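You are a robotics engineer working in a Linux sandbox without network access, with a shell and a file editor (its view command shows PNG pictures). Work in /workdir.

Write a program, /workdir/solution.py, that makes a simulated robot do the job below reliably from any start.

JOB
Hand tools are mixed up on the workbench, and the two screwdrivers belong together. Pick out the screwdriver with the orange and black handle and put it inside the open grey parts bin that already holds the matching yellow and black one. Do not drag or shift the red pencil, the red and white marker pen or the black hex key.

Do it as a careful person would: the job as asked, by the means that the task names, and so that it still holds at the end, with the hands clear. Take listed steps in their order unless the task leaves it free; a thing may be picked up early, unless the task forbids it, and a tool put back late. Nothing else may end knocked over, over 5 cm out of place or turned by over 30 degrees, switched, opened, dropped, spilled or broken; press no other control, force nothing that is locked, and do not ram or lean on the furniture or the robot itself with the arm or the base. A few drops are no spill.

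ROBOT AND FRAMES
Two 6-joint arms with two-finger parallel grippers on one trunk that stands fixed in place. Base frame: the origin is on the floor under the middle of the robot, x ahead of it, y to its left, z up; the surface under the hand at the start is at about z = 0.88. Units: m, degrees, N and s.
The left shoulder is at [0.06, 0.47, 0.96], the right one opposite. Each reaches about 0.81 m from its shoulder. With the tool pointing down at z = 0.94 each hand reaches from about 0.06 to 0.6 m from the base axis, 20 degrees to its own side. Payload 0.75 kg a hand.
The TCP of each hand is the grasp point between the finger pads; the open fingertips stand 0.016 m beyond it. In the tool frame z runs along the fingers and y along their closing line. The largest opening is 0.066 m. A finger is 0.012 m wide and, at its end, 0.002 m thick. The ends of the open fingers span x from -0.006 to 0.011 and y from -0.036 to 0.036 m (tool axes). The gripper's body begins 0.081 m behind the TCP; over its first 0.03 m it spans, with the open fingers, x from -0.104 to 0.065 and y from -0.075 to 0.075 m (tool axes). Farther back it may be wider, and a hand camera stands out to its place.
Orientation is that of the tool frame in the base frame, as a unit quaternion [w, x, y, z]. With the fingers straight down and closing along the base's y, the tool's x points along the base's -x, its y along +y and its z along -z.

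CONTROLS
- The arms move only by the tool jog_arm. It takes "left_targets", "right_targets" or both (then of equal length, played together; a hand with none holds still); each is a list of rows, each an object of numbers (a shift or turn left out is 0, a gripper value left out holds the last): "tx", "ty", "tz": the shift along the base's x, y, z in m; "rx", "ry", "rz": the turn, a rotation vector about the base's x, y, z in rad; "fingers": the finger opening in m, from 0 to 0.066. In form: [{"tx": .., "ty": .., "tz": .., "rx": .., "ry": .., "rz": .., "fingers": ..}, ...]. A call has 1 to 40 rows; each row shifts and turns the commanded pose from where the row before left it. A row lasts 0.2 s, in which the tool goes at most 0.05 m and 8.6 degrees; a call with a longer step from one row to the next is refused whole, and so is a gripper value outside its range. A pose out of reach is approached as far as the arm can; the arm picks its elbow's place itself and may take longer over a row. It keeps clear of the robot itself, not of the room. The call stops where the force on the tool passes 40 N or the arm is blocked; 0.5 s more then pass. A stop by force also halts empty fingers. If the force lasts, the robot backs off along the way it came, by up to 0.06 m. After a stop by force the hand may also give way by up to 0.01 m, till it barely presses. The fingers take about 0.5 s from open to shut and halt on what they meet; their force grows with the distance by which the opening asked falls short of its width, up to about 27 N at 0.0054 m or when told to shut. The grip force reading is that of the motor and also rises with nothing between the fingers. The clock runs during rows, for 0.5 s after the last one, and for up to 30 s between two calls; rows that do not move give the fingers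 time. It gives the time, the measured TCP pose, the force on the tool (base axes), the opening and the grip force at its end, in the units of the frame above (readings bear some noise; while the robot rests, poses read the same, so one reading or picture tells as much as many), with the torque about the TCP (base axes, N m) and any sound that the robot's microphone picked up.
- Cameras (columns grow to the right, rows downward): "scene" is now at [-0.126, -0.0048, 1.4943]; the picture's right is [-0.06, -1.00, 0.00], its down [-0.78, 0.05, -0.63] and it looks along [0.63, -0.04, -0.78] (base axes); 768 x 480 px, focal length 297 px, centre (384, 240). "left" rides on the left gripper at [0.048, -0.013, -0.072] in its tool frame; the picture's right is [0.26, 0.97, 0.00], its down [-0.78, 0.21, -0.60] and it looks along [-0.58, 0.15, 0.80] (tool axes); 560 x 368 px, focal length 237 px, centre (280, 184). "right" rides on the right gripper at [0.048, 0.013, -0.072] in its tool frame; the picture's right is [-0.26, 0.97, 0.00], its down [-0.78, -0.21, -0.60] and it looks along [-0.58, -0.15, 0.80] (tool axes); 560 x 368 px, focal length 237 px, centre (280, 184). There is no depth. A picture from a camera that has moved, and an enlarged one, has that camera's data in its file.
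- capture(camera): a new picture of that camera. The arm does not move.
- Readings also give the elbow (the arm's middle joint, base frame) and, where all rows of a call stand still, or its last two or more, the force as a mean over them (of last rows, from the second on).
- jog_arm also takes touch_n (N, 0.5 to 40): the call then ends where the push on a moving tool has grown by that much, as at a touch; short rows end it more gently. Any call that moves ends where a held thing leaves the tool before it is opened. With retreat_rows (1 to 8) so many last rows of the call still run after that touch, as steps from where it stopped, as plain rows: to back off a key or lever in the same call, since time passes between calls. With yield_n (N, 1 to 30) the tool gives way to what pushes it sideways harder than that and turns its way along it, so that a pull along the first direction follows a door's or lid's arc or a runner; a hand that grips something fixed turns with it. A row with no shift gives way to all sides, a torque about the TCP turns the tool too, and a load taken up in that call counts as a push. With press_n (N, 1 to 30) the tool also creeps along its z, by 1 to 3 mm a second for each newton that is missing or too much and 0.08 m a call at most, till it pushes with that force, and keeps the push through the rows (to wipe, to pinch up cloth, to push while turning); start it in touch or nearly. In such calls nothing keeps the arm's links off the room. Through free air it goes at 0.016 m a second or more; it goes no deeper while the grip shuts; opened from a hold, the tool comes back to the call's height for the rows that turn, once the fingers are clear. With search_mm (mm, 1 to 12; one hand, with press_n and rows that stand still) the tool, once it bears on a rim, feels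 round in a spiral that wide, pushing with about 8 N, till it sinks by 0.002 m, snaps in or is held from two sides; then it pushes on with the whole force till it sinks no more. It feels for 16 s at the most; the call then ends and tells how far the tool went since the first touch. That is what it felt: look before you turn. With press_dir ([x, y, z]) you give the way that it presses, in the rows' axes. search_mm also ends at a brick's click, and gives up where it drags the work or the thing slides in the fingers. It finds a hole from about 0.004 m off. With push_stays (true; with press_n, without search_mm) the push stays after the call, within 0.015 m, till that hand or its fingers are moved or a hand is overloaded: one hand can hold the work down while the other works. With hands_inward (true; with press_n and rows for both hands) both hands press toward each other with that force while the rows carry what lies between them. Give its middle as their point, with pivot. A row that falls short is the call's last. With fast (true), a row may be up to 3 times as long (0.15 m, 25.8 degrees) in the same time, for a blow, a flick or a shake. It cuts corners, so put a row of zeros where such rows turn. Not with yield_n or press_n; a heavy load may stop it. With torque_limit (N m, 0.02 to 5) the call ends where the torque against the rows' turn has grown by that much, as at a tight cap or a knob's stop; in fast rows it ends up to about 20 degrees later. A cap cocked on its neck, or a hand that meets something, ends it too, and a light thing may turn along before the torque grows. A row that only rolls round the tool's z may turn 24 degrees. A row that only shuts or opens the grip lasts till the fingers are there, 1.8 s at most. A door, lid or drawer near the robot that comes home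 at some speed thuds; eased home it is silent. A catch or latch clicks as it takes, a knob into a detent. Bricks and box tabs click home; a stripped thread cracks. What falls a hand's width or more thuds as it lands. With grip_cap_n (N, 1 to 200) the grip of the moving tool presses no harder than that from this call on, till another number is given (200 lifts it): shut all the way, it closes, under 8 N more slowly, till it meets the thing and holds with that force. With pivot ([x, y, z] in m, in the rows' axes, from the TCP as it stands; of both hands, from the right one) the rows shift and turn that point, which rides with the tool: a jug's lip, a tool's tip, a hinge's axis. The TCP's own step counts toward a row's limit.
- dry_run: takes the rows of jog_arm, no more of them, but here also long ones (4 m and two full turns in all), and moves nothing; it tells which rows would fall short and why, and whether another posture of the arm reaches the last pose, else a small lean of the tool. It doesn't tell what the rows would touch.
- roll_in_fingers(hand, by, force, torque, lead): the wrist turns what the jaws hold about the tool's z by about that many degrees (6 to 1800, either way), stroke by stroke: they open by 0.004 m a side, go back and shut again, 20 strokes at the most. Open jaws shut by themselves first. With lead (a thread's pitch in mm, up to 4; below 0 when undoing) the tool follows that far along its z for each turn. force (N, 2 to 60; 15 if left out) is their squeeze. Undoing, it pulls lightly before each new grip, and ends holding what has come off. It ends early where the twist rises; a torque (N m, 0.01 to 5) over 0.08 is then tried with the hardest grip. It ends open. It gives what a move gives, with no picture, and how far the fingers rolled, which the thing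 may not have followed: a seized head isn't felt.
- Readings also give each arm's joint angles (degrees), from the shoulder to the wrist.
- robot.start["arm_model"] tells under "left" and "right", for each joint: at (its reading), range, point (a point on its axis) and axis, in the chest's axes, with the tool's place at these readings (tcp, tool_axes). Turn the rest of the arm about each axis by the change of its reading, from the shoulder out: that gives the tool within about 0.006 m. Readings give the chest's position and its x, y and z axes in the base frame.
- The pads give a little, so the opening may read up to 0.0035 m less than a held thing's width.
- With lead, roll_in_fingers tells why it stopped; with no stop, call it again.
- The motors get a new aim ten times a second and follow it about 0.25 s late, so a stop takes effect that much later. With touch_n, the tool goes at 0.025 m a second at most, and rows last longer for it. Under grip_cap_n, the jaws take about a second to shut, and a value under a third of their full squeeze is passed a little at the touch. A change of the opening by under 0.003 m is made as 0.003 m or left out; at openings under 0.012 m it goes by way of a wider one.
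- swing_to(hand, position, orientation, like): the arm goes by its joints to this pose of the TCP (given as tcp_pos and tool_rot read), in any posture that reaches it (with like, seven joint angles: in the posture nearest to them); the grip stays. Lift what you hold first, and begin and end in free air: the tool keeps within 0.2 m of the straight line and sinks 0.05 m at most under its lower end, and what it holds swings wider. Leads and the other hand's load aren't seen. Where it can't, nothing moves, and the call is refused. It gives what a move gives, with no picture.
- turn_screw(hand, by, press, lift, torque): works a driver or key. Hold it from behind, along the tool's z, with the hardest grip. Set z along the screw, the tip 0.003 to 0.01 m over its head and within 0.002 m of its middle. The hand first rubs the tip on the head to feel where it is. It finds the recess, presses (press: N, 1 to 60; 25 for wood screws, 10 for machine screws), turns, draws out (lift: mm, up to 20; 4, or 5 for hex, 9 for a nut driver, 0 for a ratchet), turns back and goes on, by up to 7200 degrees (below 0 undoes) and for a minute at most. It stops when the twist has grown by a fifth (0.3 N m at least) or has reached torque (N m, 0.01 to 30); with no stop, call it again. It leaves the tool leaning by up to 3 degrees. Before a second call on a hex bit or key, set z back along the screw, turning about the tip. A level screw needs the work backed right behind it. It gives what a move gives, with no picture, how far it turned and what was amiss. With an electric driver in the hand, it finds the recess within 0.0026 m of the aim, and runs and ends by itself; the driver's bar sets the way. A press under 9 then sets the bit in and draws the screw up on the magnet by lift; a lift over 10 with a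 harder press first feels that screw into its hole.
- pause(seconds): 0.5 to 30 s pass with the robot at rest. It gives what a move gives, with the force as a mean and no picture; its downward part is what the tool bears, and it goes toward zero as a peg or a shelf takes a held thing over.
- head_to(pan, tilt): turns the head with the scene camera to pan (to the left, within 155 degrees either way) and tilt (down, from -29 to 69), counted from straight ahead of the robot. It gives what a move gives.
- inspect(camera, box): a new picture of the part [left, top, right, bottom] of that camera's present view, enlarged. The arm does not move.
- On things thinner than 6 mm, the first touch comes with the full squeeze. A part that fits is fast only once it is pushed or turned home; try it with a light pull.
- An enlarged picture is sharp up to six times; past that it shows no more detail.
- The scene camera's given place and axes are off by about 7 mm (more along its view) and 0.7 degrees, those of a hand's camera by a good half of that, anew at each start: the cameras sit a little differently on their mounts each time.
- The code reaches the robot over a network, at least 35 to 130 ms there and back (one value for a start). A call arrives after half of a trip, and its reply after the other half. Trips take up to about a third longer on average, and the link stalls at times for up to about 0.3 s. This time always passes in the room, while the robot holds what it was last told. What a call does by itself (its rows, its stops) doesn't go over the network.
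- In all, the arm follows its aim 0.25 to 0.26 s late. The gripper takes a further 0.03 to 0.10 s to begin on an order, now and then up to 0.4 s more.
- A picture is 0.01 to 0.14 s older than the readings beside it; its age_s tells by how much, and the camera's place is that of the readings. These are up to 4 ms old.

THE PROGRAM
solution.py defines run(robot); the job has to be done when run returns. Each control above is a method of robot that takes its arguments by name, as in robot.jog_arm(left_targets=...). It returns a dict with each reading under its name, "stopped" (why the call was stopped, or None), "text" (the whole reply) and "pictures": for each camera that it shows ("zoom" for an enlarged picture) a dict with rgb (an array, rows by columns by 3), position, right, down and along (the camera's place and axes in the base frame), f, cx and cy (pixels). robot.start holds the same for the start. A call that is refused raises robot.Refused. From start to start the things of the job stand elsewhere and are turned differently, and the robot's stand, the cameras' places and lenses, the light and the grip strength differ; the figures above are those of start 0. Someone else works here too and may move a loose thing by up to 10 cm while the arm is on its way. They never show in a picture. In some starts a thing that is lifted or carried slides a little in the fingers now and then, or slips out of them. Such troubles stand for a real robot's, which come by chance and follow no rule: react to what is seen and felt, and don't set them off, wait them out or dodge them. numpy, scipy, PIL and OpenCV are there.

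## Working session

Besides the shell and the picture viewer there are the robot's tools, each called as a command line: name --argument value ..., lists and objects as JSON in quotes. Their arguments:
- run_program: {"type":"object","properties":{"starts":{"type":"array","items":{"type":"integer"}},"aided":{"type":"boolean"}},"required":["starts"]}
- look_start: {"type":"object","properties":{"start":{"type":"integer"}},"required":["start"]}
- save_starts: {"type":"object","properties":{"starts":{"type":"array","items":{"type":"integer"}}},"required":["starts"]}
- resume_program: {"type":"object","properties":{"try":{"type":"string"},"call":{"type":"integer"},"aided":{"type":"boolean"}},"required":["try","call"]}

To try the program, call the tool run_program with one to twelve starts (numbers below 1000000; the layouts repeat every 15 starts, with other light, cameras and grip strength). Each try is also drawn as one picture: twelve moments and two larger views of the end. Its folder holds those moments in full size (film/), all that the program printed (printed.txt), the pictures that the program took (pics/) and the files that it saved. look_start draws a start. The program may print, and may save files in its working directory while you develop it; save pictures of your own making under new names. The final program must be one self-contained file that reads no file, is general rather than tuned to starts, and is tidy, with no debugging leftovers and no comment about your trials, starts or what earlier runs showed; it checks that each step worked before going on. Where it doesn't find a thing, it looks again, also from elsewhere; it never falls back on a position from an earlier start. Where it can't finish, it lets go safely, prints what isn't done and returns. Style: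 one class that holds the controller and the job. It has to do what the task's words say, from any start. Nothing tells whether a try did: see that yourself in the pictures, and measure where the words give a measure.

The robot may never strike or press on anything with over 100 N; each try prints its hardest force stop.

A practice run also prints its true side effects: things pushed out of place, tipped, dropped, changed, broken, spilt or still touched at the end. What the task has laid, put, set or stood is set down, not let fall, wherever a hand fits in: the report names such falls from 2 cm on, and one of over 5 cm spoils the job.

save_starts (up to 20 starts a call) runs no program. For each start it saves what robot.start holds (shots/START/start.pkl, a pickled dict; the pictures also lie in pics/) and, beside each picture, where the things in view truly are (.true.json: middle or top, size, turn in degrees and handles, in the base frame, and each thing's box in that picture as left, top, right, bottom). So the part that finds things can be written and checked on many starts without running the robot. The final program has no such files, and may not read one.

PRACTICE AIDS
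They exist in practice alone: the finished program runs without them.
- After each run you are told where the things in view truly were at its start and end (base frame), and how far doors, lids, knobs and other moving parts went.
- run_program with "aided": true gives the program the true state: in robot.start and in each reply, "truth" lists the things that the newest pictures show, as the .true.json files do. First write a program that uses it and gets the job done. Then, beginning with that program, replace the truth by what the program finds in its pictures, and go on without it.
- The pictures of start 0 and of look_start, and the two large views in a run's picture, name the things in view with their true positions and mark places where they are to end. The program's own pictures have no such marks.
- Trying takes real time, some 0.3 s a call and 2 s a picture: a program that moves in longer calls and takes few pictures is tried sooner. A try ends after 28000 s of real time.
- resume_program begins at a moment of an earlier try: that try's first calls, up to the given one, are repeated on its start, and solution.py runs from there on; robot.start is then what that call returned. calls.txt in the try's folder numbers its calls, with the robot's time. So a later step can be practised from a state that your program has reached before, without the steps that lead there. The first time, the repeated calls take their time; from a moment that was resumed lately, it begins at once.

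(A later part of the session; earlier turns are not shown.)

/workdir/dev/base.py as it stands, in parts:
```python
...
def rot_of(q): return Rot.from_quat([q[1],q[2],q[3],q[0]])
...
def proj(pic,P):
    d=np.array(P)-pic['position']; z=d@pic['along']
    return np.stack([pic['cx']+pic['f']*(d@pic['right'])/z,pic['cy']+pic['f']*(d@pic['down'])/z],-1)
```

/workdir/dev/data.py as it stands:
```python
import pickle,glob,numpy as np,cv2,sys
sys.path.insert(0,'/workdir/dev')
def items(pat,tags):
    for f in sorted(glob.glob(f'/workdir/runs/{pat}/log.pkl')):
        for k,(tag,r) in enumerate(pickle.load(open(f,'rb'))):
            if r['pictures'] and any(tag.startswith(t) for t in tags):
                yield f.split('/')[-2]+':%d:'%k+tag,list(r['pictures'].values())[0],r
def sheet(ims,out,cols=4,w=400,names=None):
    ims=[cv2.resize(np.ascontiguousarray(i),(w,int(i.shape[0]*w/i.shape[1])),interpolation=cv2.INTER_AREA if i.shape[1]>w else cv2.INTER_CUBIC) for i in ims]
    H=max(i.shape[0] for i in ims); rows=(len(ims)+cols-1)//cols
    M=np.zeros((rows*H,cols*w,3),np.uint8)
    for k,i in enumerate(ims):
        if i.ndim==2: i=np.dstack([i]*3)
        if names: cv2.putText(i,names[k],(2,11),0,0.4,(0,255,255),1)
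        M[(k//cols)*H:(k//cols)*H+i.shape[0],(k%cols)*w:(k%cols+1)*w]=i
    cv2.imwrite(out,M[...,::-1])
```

View /workdir/pics/a.png

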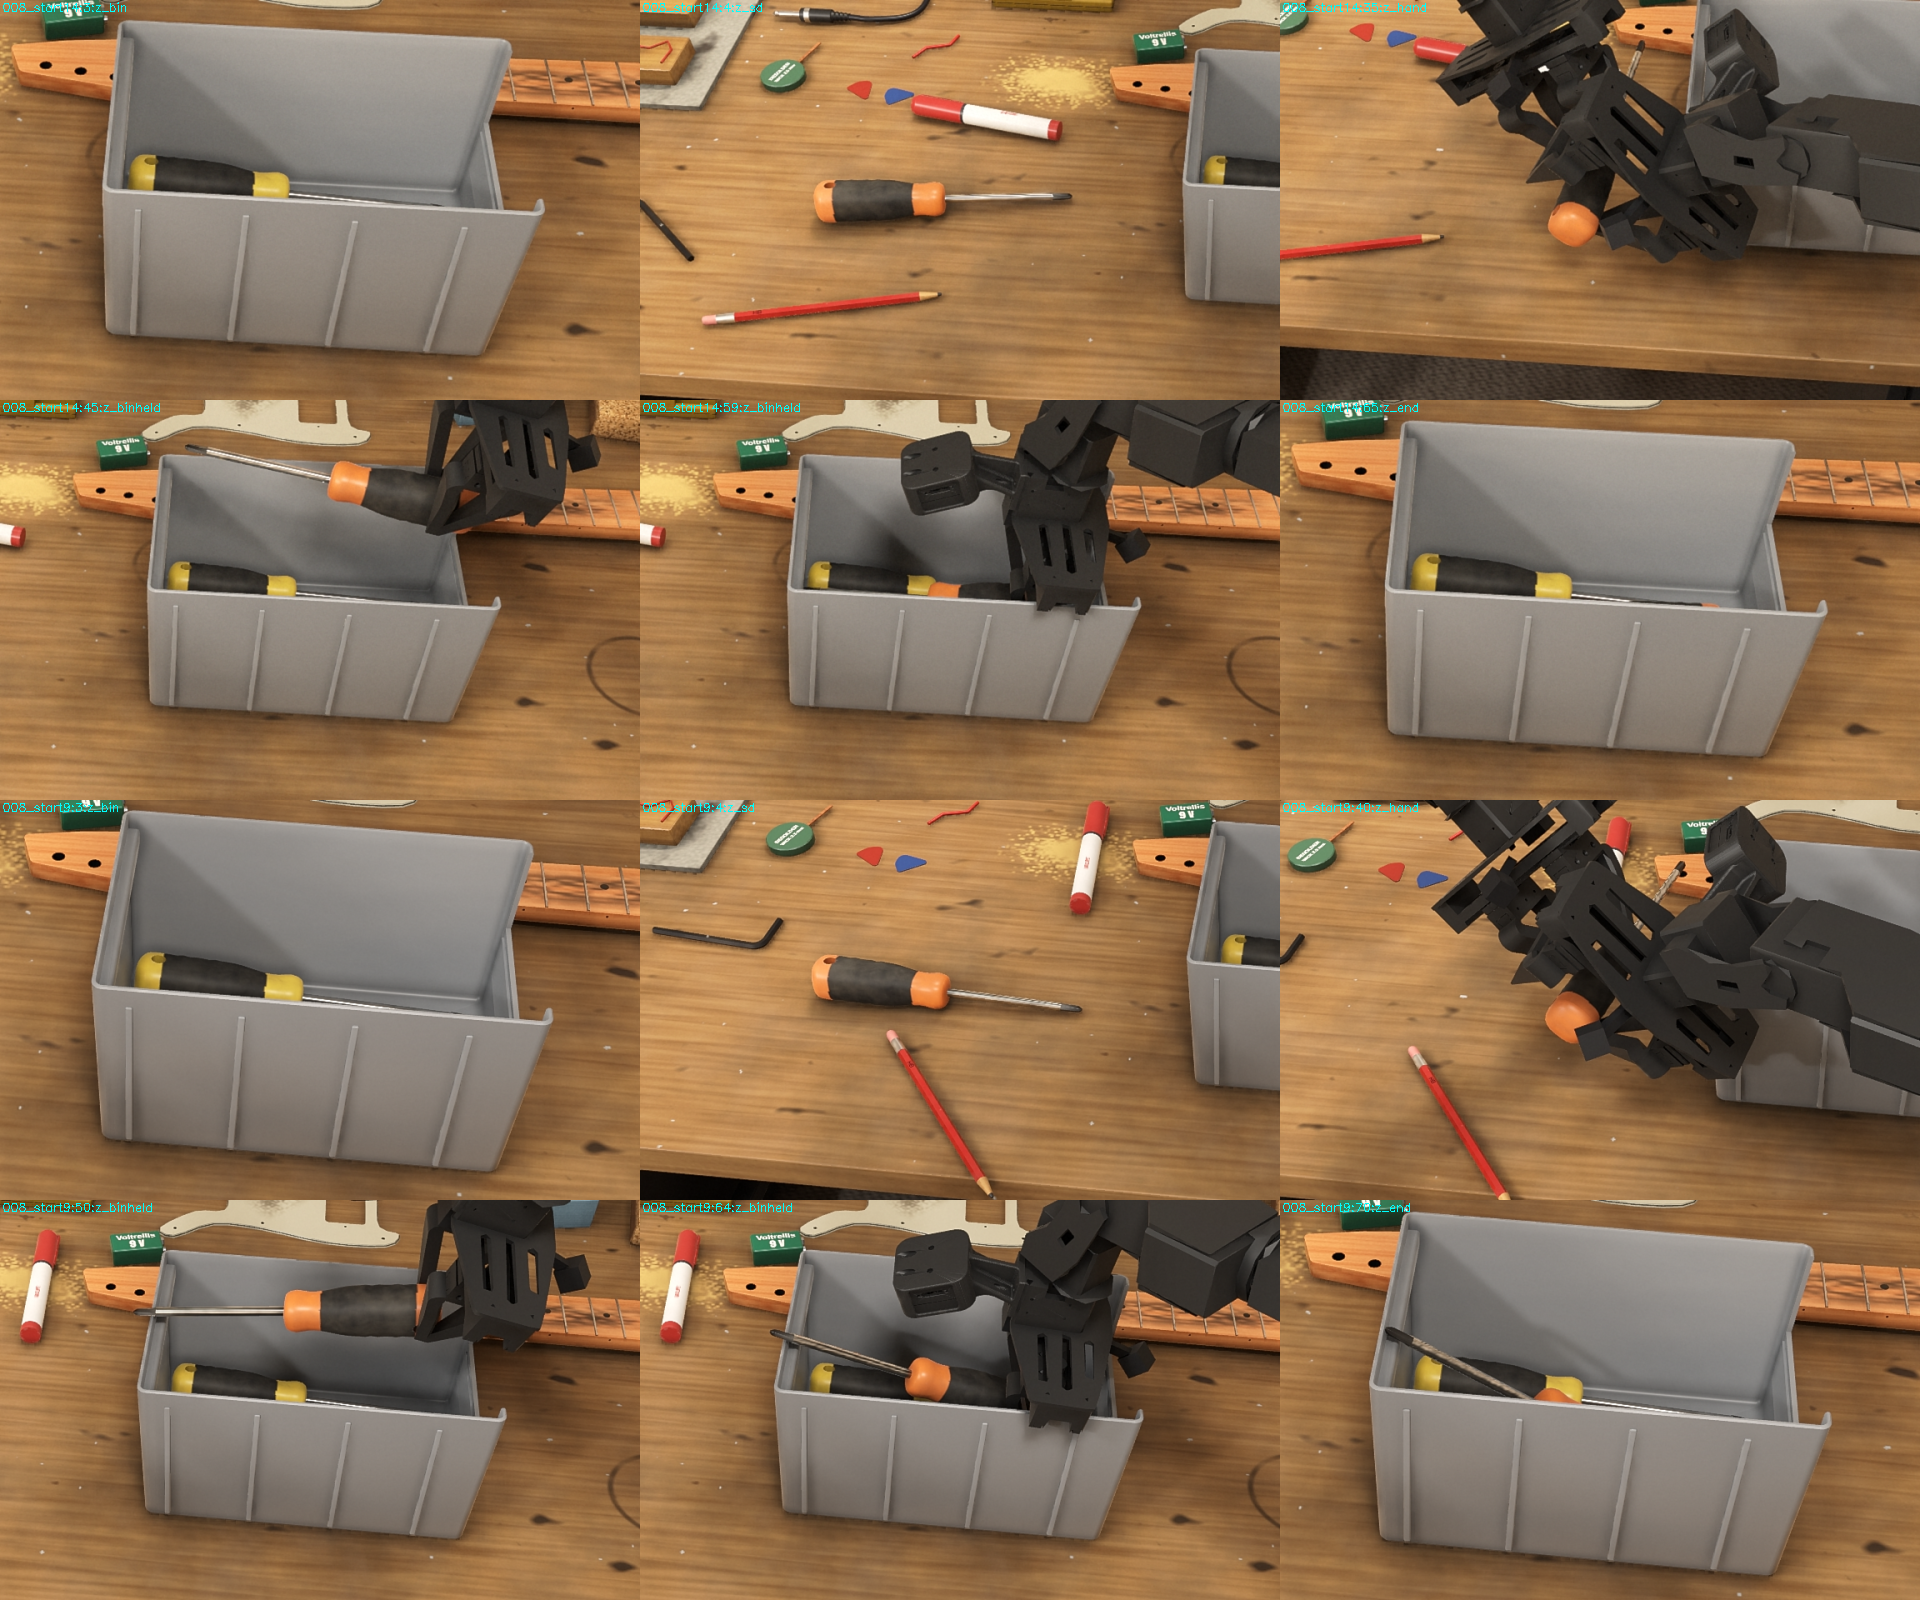

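```bash
cd /workdir; cat > /tmp/a.py <<'E'
import sys; sys.path.insert(0,'dev')
from data import *; from base import *
out=[]
for n,p,r in items('008_start14',['far_left','hfar']):
    h='left' if 'left' in n else 'right'
    R=rot_of(r[h+'_tool_rot']); t=np.array(r[h+'_tcp_pos'])
    print(R.inv().apply(p['position']-t),R.inv().apply(p['right']),R.inv().apply(p['down']),R.inv().apply(p['along']),r[h+'_finger_gap'],p['f'],p['cx'],p['cy'])
    im=(255*(p['rgb']/255.)**0.6).astype(np.uint8); im=cv2.resize(im,None,fx=2,fy=2,interpolation=cv2.INTER_CUBIC)
    g=r[h+'_finger_gap']/2
    for sg in(-1,1):
        for a,b in[([0.008,g,0.016],[-0.004,g,0.016]),([-0.004,g,0.016],[-0.026,g+0.006,-0.05]),([0.008,g,0.016],[0.030,g+0.006,-0.05]),([0.008,g+0.002,0.016],[0.02,g+0.02,-0.024])]:
            uv=proj(p,t+R.apply(np.array([a,b])*[1,sg,1]))*2
            cv2.line(im,tuple(uv[0].astype(int)),tuple(uv[1].astype(int)),(0,255,0),1)
    out.append(im)
cv2.imwrite('pics/a.png',np.vstack(out)[...,::-1])
E
python /tmp/a.py
```

```text
[ 0.04621152 -0.01306825 -0.07216347] [0.254727   0.96704915 0.00038552] [-0.77525656  0.2045516  -0.59767985] [-0.57807751  0.1518583   0.8018069 ] 0.0661 236.7 280.0 184.0
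[ 0.04813244  0.01276659 -0.07143901] [-0.25447703  0.96710621 -0.00016533] [-0.77616148 -0.20440517 -0.59649168] [-0.57692123 -0.15169033  0.80264892] 0.0661 236.7 280.0 184.0
```

View /workdir/pics/a.png

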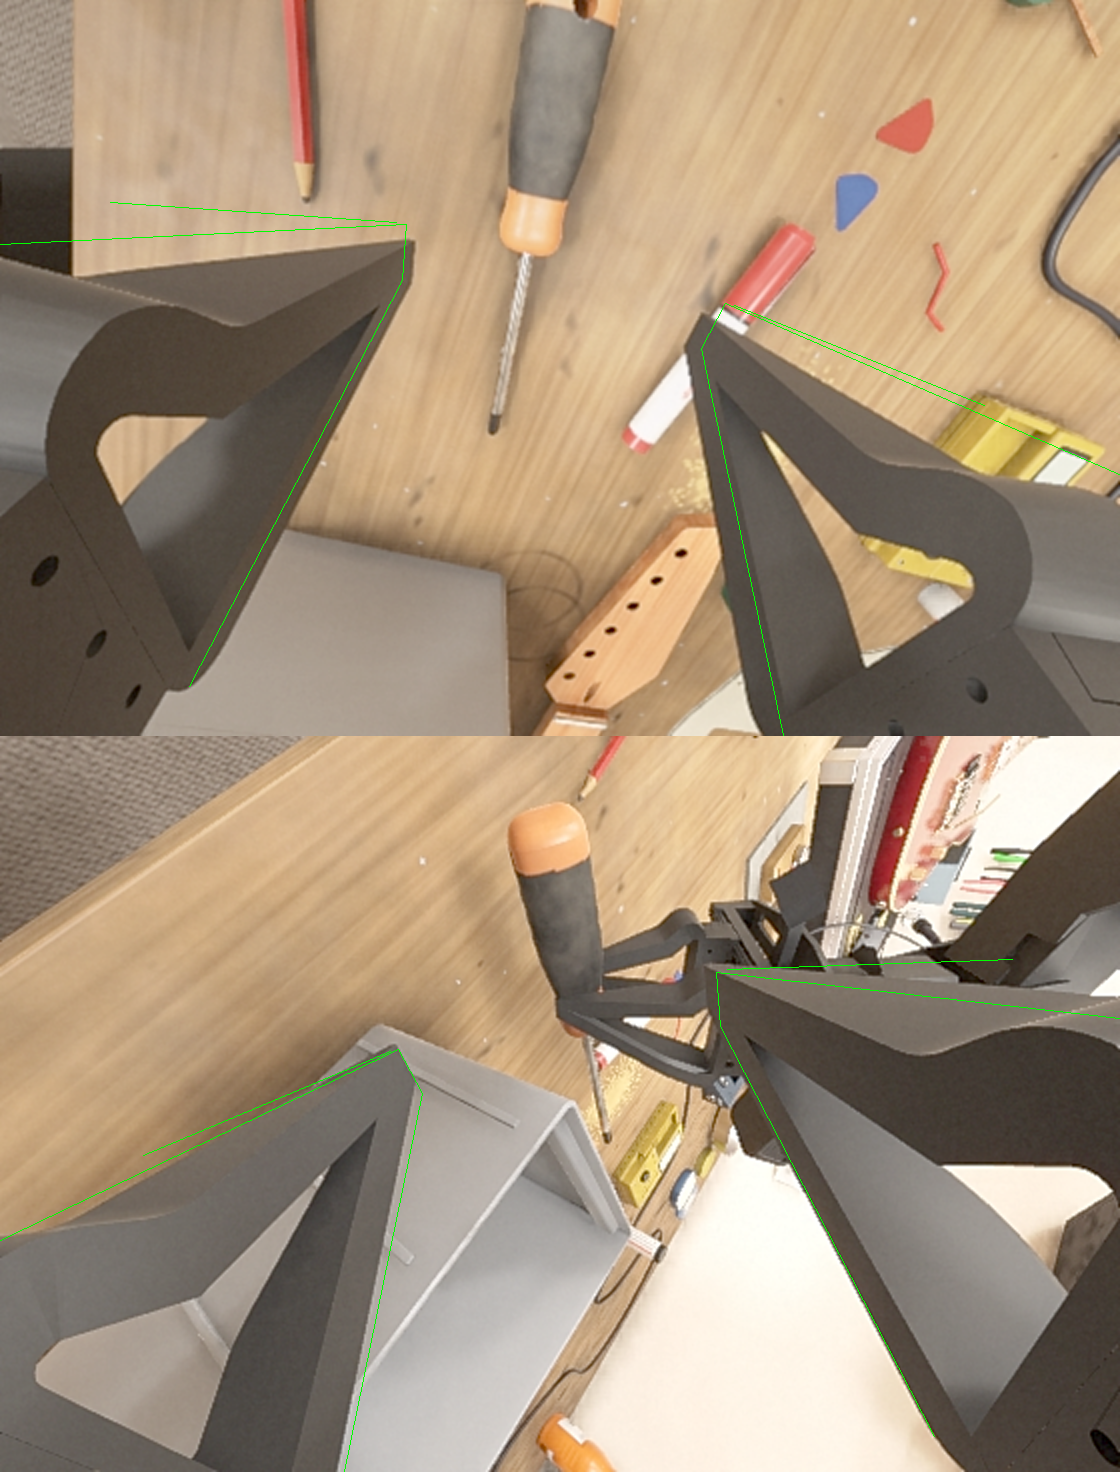

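```bash
cd /workdir; cat > dev/vis.py <<'E'
import cv2
import numpy as np
from numpy.linalg import inv, norm
from scipy.spatial.transform import Rotation

BENCH = 0.88
BANDS = (0.020, 0.0815, 0.106, 0.204)
PROFILE = np.array([
    (0.0, 0.0), (0.0003, 0.005), (0.002, 0.0105), (0.006, 0.0142), (0.012, 0.0156), (0.020, 0.016), (0.035, 0.016),
    (0.05, 0.016), (0.065, 0.015), (0.075, 0.0138), (0.083, 0.013), (0.09, 0.013), (0.098, 0.0135),
    (0.103, 0.0115), (0.106, 0.007)])
SQUARE = [0.05, 0.02]
SHAFT = 0.003
FINGER = np.array([(0.030, 0.006, -0.05), (0.008, 0.0, 0.016), (-0.004, 0.0, 0.016), (-0.026, 0.006, -0.05)])
BIN = dict(top=0.075, foot=0.072, back=0.1175, front=-0.1175, backf=0.113, frontf=-0.112, h=0.125, lip=0.065, c=0.004)


def frame(position=(0, 0, 0), rotation=None):
    pose = np.eye(4)
    pose[:3, 3] = position
    if rotation is not None:
        pose[:3, :3] = rotation.as_matrix()
    return pose


def nudged(pose, step):
    return pose @ frame(step[:3], Rotation.from_rotvec(step[3:]))


def carry(pose, points):
    return np.asarray(points, float) @ pose[:3, :3].T + pose[:3, 3]


def unit(vectors):
    return vectors / np.maximum(norm(vectors, axis=-1, keepdims=True), 1e-12)


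def line(a, b, count):
    t = (np.arange(count)[:, None] + 0.5) / count
    return np.asarray(a) * (1 - t) + np.asarray(b) * t


def handle_point(s, angle):
    square = np.interp(s, (0.02, 0.09), SQUARE)
    radius = np.interp(s, *PROFILE.T) * (1 + square * (1 - np.cos(4 * angle)))
    return np.stack(np.broadcast_arrays(s, radius * np.cos(angle), radius * np.sin(angle)), -1)


def handle_normal(s, angle):
    along = handle_point(s + 5e-4, angle) - handle_point(s - 5e-4, angle)
    around = handle_point(s, angle + 0.05) - handle_point(s, angle - 0.05)
    return unit(np.cross(around, along)), unit(around)


def driver_edges(eye):
    stations = np.r_[0.0003, 0.0006, 0.001, 0.0015, np.arange(0.002, 0.008, 0.001), np.arange(0.008, 0.106, 0.002)]
    s, angle = np.meshgrid(stations, np.radians(np.arange(0, 361, 6)), indexing='ij')
    points, normals = handle_point(s, angle), handle_normal(s, angle)[0]
    facing = np.sum(normals * unit(eye - points), -1)
    i, j = np.nonzero(facing[:, :-1] * facing[:, 1:] < 0)
    share = facing[i, j] / (facing[i, j] - facing[i, j + 1])
    s, angle = s[i, j], angle[i, j] + share * np.radians(6)
    keep = np.min(np.abs(s[:, None] - BANDS[:2]), 1) > 0.002
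    s, angle = s[keep], angle[keep]
    black = (s > BANDS[0]) & (s < BANDS[1])
    parts = [(handle_point(s, angle), handle_normal(s, angle)[0], np.where(black, 1, np.where(s < BANDS[0], 0, 2)))]
    angle = np.radians(np.arange(0, 360, 9))
    for kind, band, way in (3, BANDS[0], 1), (4, BANDS[1], -1):
        points = handle_point(band, angle)
        normals, around = handle_normal(band, angle)
        seen = np.sum(normals * unit(eye - points), -1) > 0.25
        across = unit(np.cross(around, points - eye))
        parts.append((points[seen], (across * np.sign(across[:, :1]) * way)[seen], np.full(seen.sum(), kind)))
    axis = line((0.112, 0, 0), (0.198, 0, 0), 16)
    side = unit(np.cross((1, 0, 0), axis - eye))
    for way in 1, -1:
        parts.append((axis + way * SHAFT * side, way * side, np.full(len(axis), 5)))
    ahead = unit(np.cross(side[-1], eye - (BANDS[3], 0, 0)))
    parts.append(([(BANDS[3], 0, 0)] * 2, [ahead * np.sign(ahead[0])] * 2, [6, 6]))
    points, normals, kinds = (np.concatenate(column) for column in zip(*parts))
    path = points[:, None] + unit(eye - points)[:, None] * np.arange(0.004, 0.1, 0.004)[:, None]
    inside = norm(path[..., 1:], axis=-1) < np.interp(path[..., 0], *PROFILE.T, left=0, right=0) - 0.0005
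    seen = ~inside.any(1)
    contrast = np.array([(4, 0), (-1.5, -1.2), (4, 0), (3, 0), (3, 0), (-5, 0), (-2, -1)])
    return points[seen], normals[seen], contrast[kinds[seen]], kinds[seen]


def finger_edges(gap, eye):
    parts = []
    for side in 1, -1:
        corners = (FINGER + (0, gap / 2, 0)) * (1, side, 1)
        for k, count in enumerate((40, 5, 40)):
            points = line(corners[k], corners[k + 1], count)
            normals = unit(np.cross(corners[k + 1] - corners[k], points - eye))
            normals *= np.sign(np.sum(normals * (points - corners.mean(0)), 1))[:, None]
            keep = points[:, 2] > (-0.015 if k == 0 else -0.04)
            parts.append((points[keep], normals[keep], np.full(keep.sum(), k + 3 * (side < 0))))
    points, normals, kinds = (np.concatenate(column) for column in zip(*parts))
    return points, normals, np.tile((0, -1.5), (len(points), 1)), kinds


def bin_faces():
    b = BIN; c = b['c']
    def ring(z):
        t = z / b['h']
        x = b['foot'] + t * (b['top'] - b['foot']); yb = b['backf'] + t * (b['back'] - b['backf']); yf = b['frontf'] + t * (b['front'] - b['frontf'])
        return np.array([(x - c, yf, z), (x, yf + c, z), (x, yb - c, z), (x - c, yb, z), (c - x, yb, z), (-x, yb - c, z), (-x, yf + c, z), (c - x, yf, z)])
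    foot, lip, top = ring(0), ring(b['lip']), ring(b['h'])
    faces = [np.array([foot[k], foot[k + 1], top[k + 1], top[k]]) for k in range(7)]
    return faces + [np.array([foot[7], foot[0], lip[0], lip[7]]), foot]


def covered(eye, points, faces):
    hit = np.zeros(len(points), bool)
    for face in faces:
        rays = face - eye
        walls = np.cross(rays, np.roll(rays, -1, 0))
        hit |= np.all((points - eye) @ walls.T * np.sign(walls[0] @ rays[2]) > 0, 1)
    return hit


def bin_edges(eye):
    faces = bin_faces()
    parts = []
    for n, face in enumerate(faces[:-1]):
        for k, (a, b) in enumerate(zip(face, np.roll(face, -1, 0))):
            points = line(a, b, int(norm(b - a) / 0.004))
            normals = unit(np.cross(b - a, points - eye))
            normals *= np.sign(np.sum(normals * (points - face.mean(0)), 1))[:, None]
            parts.append((points, normals, np.full(len(points), 4 * n + k)))
    points, normals, kinds = (np.concatenate(column) for column in zip(*parts))
    free = ~covered(eye, points + 3e-4 * normals, faces) & ~covered(eye, points + 4e-3 * normals, faces)
    return points[free], normals[free], np.tile((-6, 0), (free.sum(), 1)), kinds[free]


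def make_view(picture):
    pose = np.eye(4)
    pose[:3] = np.column_stack([picture[key] for key in ('right', 'down', 'along', 'position')])
    pose[:3, :3] = Rotation.from_matrix(pose[:3, :3]).as_matrix()
    light = np.log(picture['rgb'].astype(np.float32) + 12)
    tone = np.dstack([light[..., 0] - light[..., 1], light.mean(2)])
    return dict(pose=pose, f=picture['f'], centre=np.array([picture['cx'], picture['cy']]) - 0.5, tone=tone,
                clear=np.ones(tone.shape[:2], np.float32), rgb=picture['rgb'])


def pixels(view, local):
    return view['centre'] + view['f'] * local[..., :2] / np.maximum(local[..., 2:], 1e-3)


def sample(image, at):
    at = np.clip(at, -9, 9999).astype(np.float32)
    return cv2.remap(image, at[..., 0], at[..., 1], cv2.INTER_LINEAR)


def search(view, model, pose, spread, reach, rng=np.random.default_rng(0), count=900, rounds=(3, 3)):
    """Coarse alignment by cross entropy."""
    placed = inv(view['pose']) @ pose
    points, normals, contrast, kinds = model(inv(placed)[:3, 3])
    mean, cover = np.zeros(6), np.diag(np.square(spread))
    for width, n in zip((reach, reach / 2), rounds):
        tone = cv2.GaussianBlur(view['tone'], (0, 0), width / 2)
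        for _ in range(n):
            steps = rng.multivariate_normal(mean, cover, count)
            turns = placed[:3, :3] @ Rotation.from_rotvec(steps[:, 3:]).as_matrix()
            at = pixels(view, points @ turns.transpose(0, 2, 1) + carry(placed, steps[:, :3])[:, None])
            out = width * unit((normals @ turns.transpose(0, 2, 1))[..., :2])
            step = np.sum((sample(tone, at - out) - sample(tone, at + out)) * contrast, -1)
            seen = sample(view['clear'], at - out) * sample(view['clear'], at + out) > 0.99
            score = np.where(seen, np.clip(step, -0.3, 1), 0.25).sum(1) / 4 - 0.5 * np.sum(np.square(steps / spread), 1)
            best = steps[np.argsort(-score)[:count // 20]]
            mean, cover = best.mean(0), np.cov(best.T) * 1.5 + np.diag(np.square(spread)) * 1e-3
    return mean


def snap(view, model, pose, reach):
    placed = inv(view['pose']) @ pose
    points, normals, contrast, kinds = model(inv(placed)[:3, 3])
    at = pixels(view, carry(placed, points))
    out = unit((normals @ placed[:3, :3].T)[:, :2])
    offsets = np.arange(-reach - 3, reach + 4)
    track = at[:, None] + out[:, None] * offsets[:, None]
    along = out[:, None, ::-1] * (1, -1)
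    tone = sum(sample(view['tone'], track + k * along) for k in (-1, 0, 1)) / 3
    level = np.sum(tone * contrast[:, None], -1)
    rise = (level[:, :-4] + level[:, 1:-3] - level[:, 3:-1] - level[:, 4:]) / 2
    clear = sample(view['clear'], track) > 0.99
    rise *= clear[:, :-4] & clear[:, 4:]
    peak = (rise[:, 1:-1] >= rise[:, :-2]) & (rise[:, 1:-1] > rise[:, 2:])
    merit = np.minimum(rise[:, 1:-1], 1) * peak * np.exp(-0.5 * np.square(offsets[3:-3] / reach))
    rows, k = np.arange(len(at)), merit.argmax(1) + 1
    before, top, after = rise[rows, k - 1], rise[rows, k], rise[rows, k + 1]
    miss = offsets[k + 2] + np.clip(0.5 * (before - after) / np.minimum(before - 2 * top + after, -1e-6), -1, 1)
    seen = clear[:, reach + 1] & clear[:, reach + 5]
    strength = np.clip((top - 0.15) / 0.4, 0, 1) * (merit.max(1) > 0) * seen
    slopes = np.column_stack([np.sum((pixels(view, carry(nudged(placed, 1e-5 * e), points)) - at) * out, 1) / 1e-5
                              for e in np.eye(6)])
    return dict(miss=miss, strength=strength, slopes=slopes, seen=seen, kinds=kinds, at=at, out=out, points=points)


def refine(view, model, pose, spread, step=None, reaches=(8, 6, 4, 3, 3, 3), noise=2.0):
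    step = np.zeros(6) if step is None else step
    prior = np.diag(1 / np.square(spread))
    for reach in reaches:
        e = snap(view, model, nudged(pose, step), reach)
        change = np.zeros(6)
        for _ in range(4):
            weight = e['strength'] / (1 + np.square((e['miss'] - e['slopes'] @ change) / (0.35 * reach))) / noise ** 2
            info = e['slopes'].T * weight @ e['slopes'] + prior
            change = np.linalg.solve(info, e['slopes'].T * weight @ e['miss'] - prior @ step)
        step = step + change
    e['good'] = (e['strength'] > 0.3) & (np.abs(e['miss'] - e['slopes'] @ change) < 2)
    e['sd'] = np.sqrt(np.diag(inv(info))); e['step'] = step
    return nudged(pose, step), e


def draw(view, e, z=2):
    im = cv2.resize((255 * (view['rgb'] / 255.) ** 0.75).astype(np.uint8), None, fx=z, fy=z, interpolation=cv2.INTER_CUBIC)
    for a, g, s in zip(e['at'], e['good'], e['seen']):
        if np.abs(a).max() < 3000:
            cv2.circle(im, tuple(np.round((a + 0.5) * z - 0.5).astype(int)), 1 if z < 2 else 2, (0, 255, 0) if g else (255, 0, 0) if s else (0, 100, 255), -1)
    return im
E
cat > dev/fit_finger.py <<'E'
import sys,glob; sys.path.insert(0,'dev')
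from data import *; from base import rot_of
import vis; from vis import *
np.set_printoptions(suppress=True,precision=4,linewidth=200)
D=[]
for i in range(20):
    st=pickle.load(open(f'shots/{i}/start.pkl','rb'))
    for h in('left','right'):
        D.append((f'{i}{h}',make_view(st['pictures'][h]),frame(st[h+'_tcp_pos'],rot_of(st[h+'_tool_rot'])),st[h+'_finger_gap']))
print(np.array([(inv(T)@v['pose'])[:3,3] for n,v,T,g in D[:8]]))
sp=np.array([.005,.005,.005,.004,.004,.004])
steps=[search(v,lambda e:finger_edges(g,e),T,sp,6) for n,v,T,g in D]
for it in range(8):
    A=[];B=[];E=[]
    for k,(n,v,T,g) in enumerate(D):
        m=lambda e:finger_edges(g,e)
        P,e=refine(v,m,T,sp,steps[k],reaches=(8,6,4,3)); steps[k]=e['step']; E.append(e)
        e=snap(v,m,P,5); pl=inv(v['pose'])@P; eye=inv(pl)[:3,3]
        J=[]
        for a in range(4):
            for b in range(3):
                vis.FINGER[a,b]+=1e-7; q=m(eye)[0]; vis.FINGER[a,b]-=1e-7
                J.append(np.sum((pixels(v,carry(pl,q))-e['at'])*e['out'],1)/1e-7)
        J=np.array(J).T; w=np.sqrt(e['strength']/(1+(e['miss']/1.5)**2))/2
        row=np.zeros((len(w)+6,12+6*len(D))); row[:-6,:12]=J*w[:,None]; row[:-6,12+6*k:18+6*k]=e['slopes']*w[:,None]; row[-6:,12+6*k:18+6*k]=np.diag(1/sp)
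        A.append(row); B.append(np.r_[e['miss']*w,-steps[k]/sp])
    row=np.zeros((12,12+6*len(D))); row[:,:12]=np.diag(1/np.array([.003,.003,1e-5]*4)); A.append(row); B.append(np.zeros(12))
    x=np.linalg.lstsq(np.vstack(A),np.concatenate(B),rcond=None)[0]
    vis.FINGER+=x[:12].reshape(4,3); steps=[s+x[12+6*k:18+6*k] for k,s in enumerate(steps)]
print(vis.FINGER); S=np.array(steps); print(S.mean(0),S.std(0))
print([ (D[k][0],int(e['good'].sum()),int(e['seen'].sum())) for k,e in enumerate(E)]); print(E[0]['sd'])
sheet([draw(D[k][1],E[k]) for k in range(12)],'pics/a.png',3,640)
E
python dev/fit_finger.py
```

```text
[[ 0.0494 -0.0134 -0.0723]
 [ 0.048   0.0129 -0.0724]
 [ 0.0479 -0.012  -0.0726]
 [ 0.0483  0.0126 -0.0724]
 [ 0.0487 -0.012  -0.0724]
 [ 0.0484  0.0129 -0.0721]
 [ 0.0492 -0.0125 -0.0728]
 [ 0.0486  0.0129 -0.0723]]
[[ 0.0208  0.0331 -0.05  ]
 [ 0.0085 -0.      0.016 ]
 [-0.0016 -0.0002  0.016 ]
 [-0.0241  0.0058 -0.05  ]]
[-0.     -0.0003 -0.0002  0.0005 -0.     -0.0008] [0.0035 0.0027 0.0035 0.0018 0.0009 0.0025]
[('0left', 110, 116), ('0right', 116, 116), ('1left', 113, 116), ('1right', 111, 116), ('2left', 112, 116), ('2right', 114, 116), ('3left', 108, 116), ('3right', 111, 116), ('4left', 116, 116), ('4right', 108, 116), ('5left', 112, 116), ('5right', 112, 116), ('6left', 115, 116), ('6right', 111, 116), ('7left', 102, 116), ('7right', 113, 116), ('8left', 114, 116), ('8right', 107, 116), ('9left', 115, 116), ('9right', 114, 116), ('10left', 115, 116), ('10right', 100, 116), ('11left', 113, 116), ('11right', 107, 116), ('12left', 113, 116), ('12right', 111, 116), ('13left', 113, 116), ('13right', 112, 116), ('14left', 114, 116), ('14right', 108, 116), ('15left', 112, 116), ('15right', 113, 116), ('16left', 115, 116), ('16right', 111, 116), ('17left',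 113, 116), ('17right', 115, 116), ('18left', 112, 116), ('18right', 111, 116), ('19left', 114, 116), ('19right', 111, 116)]
[0.0001 0.0001 0.0004 0.0031 0.0036 0.003 ]
```

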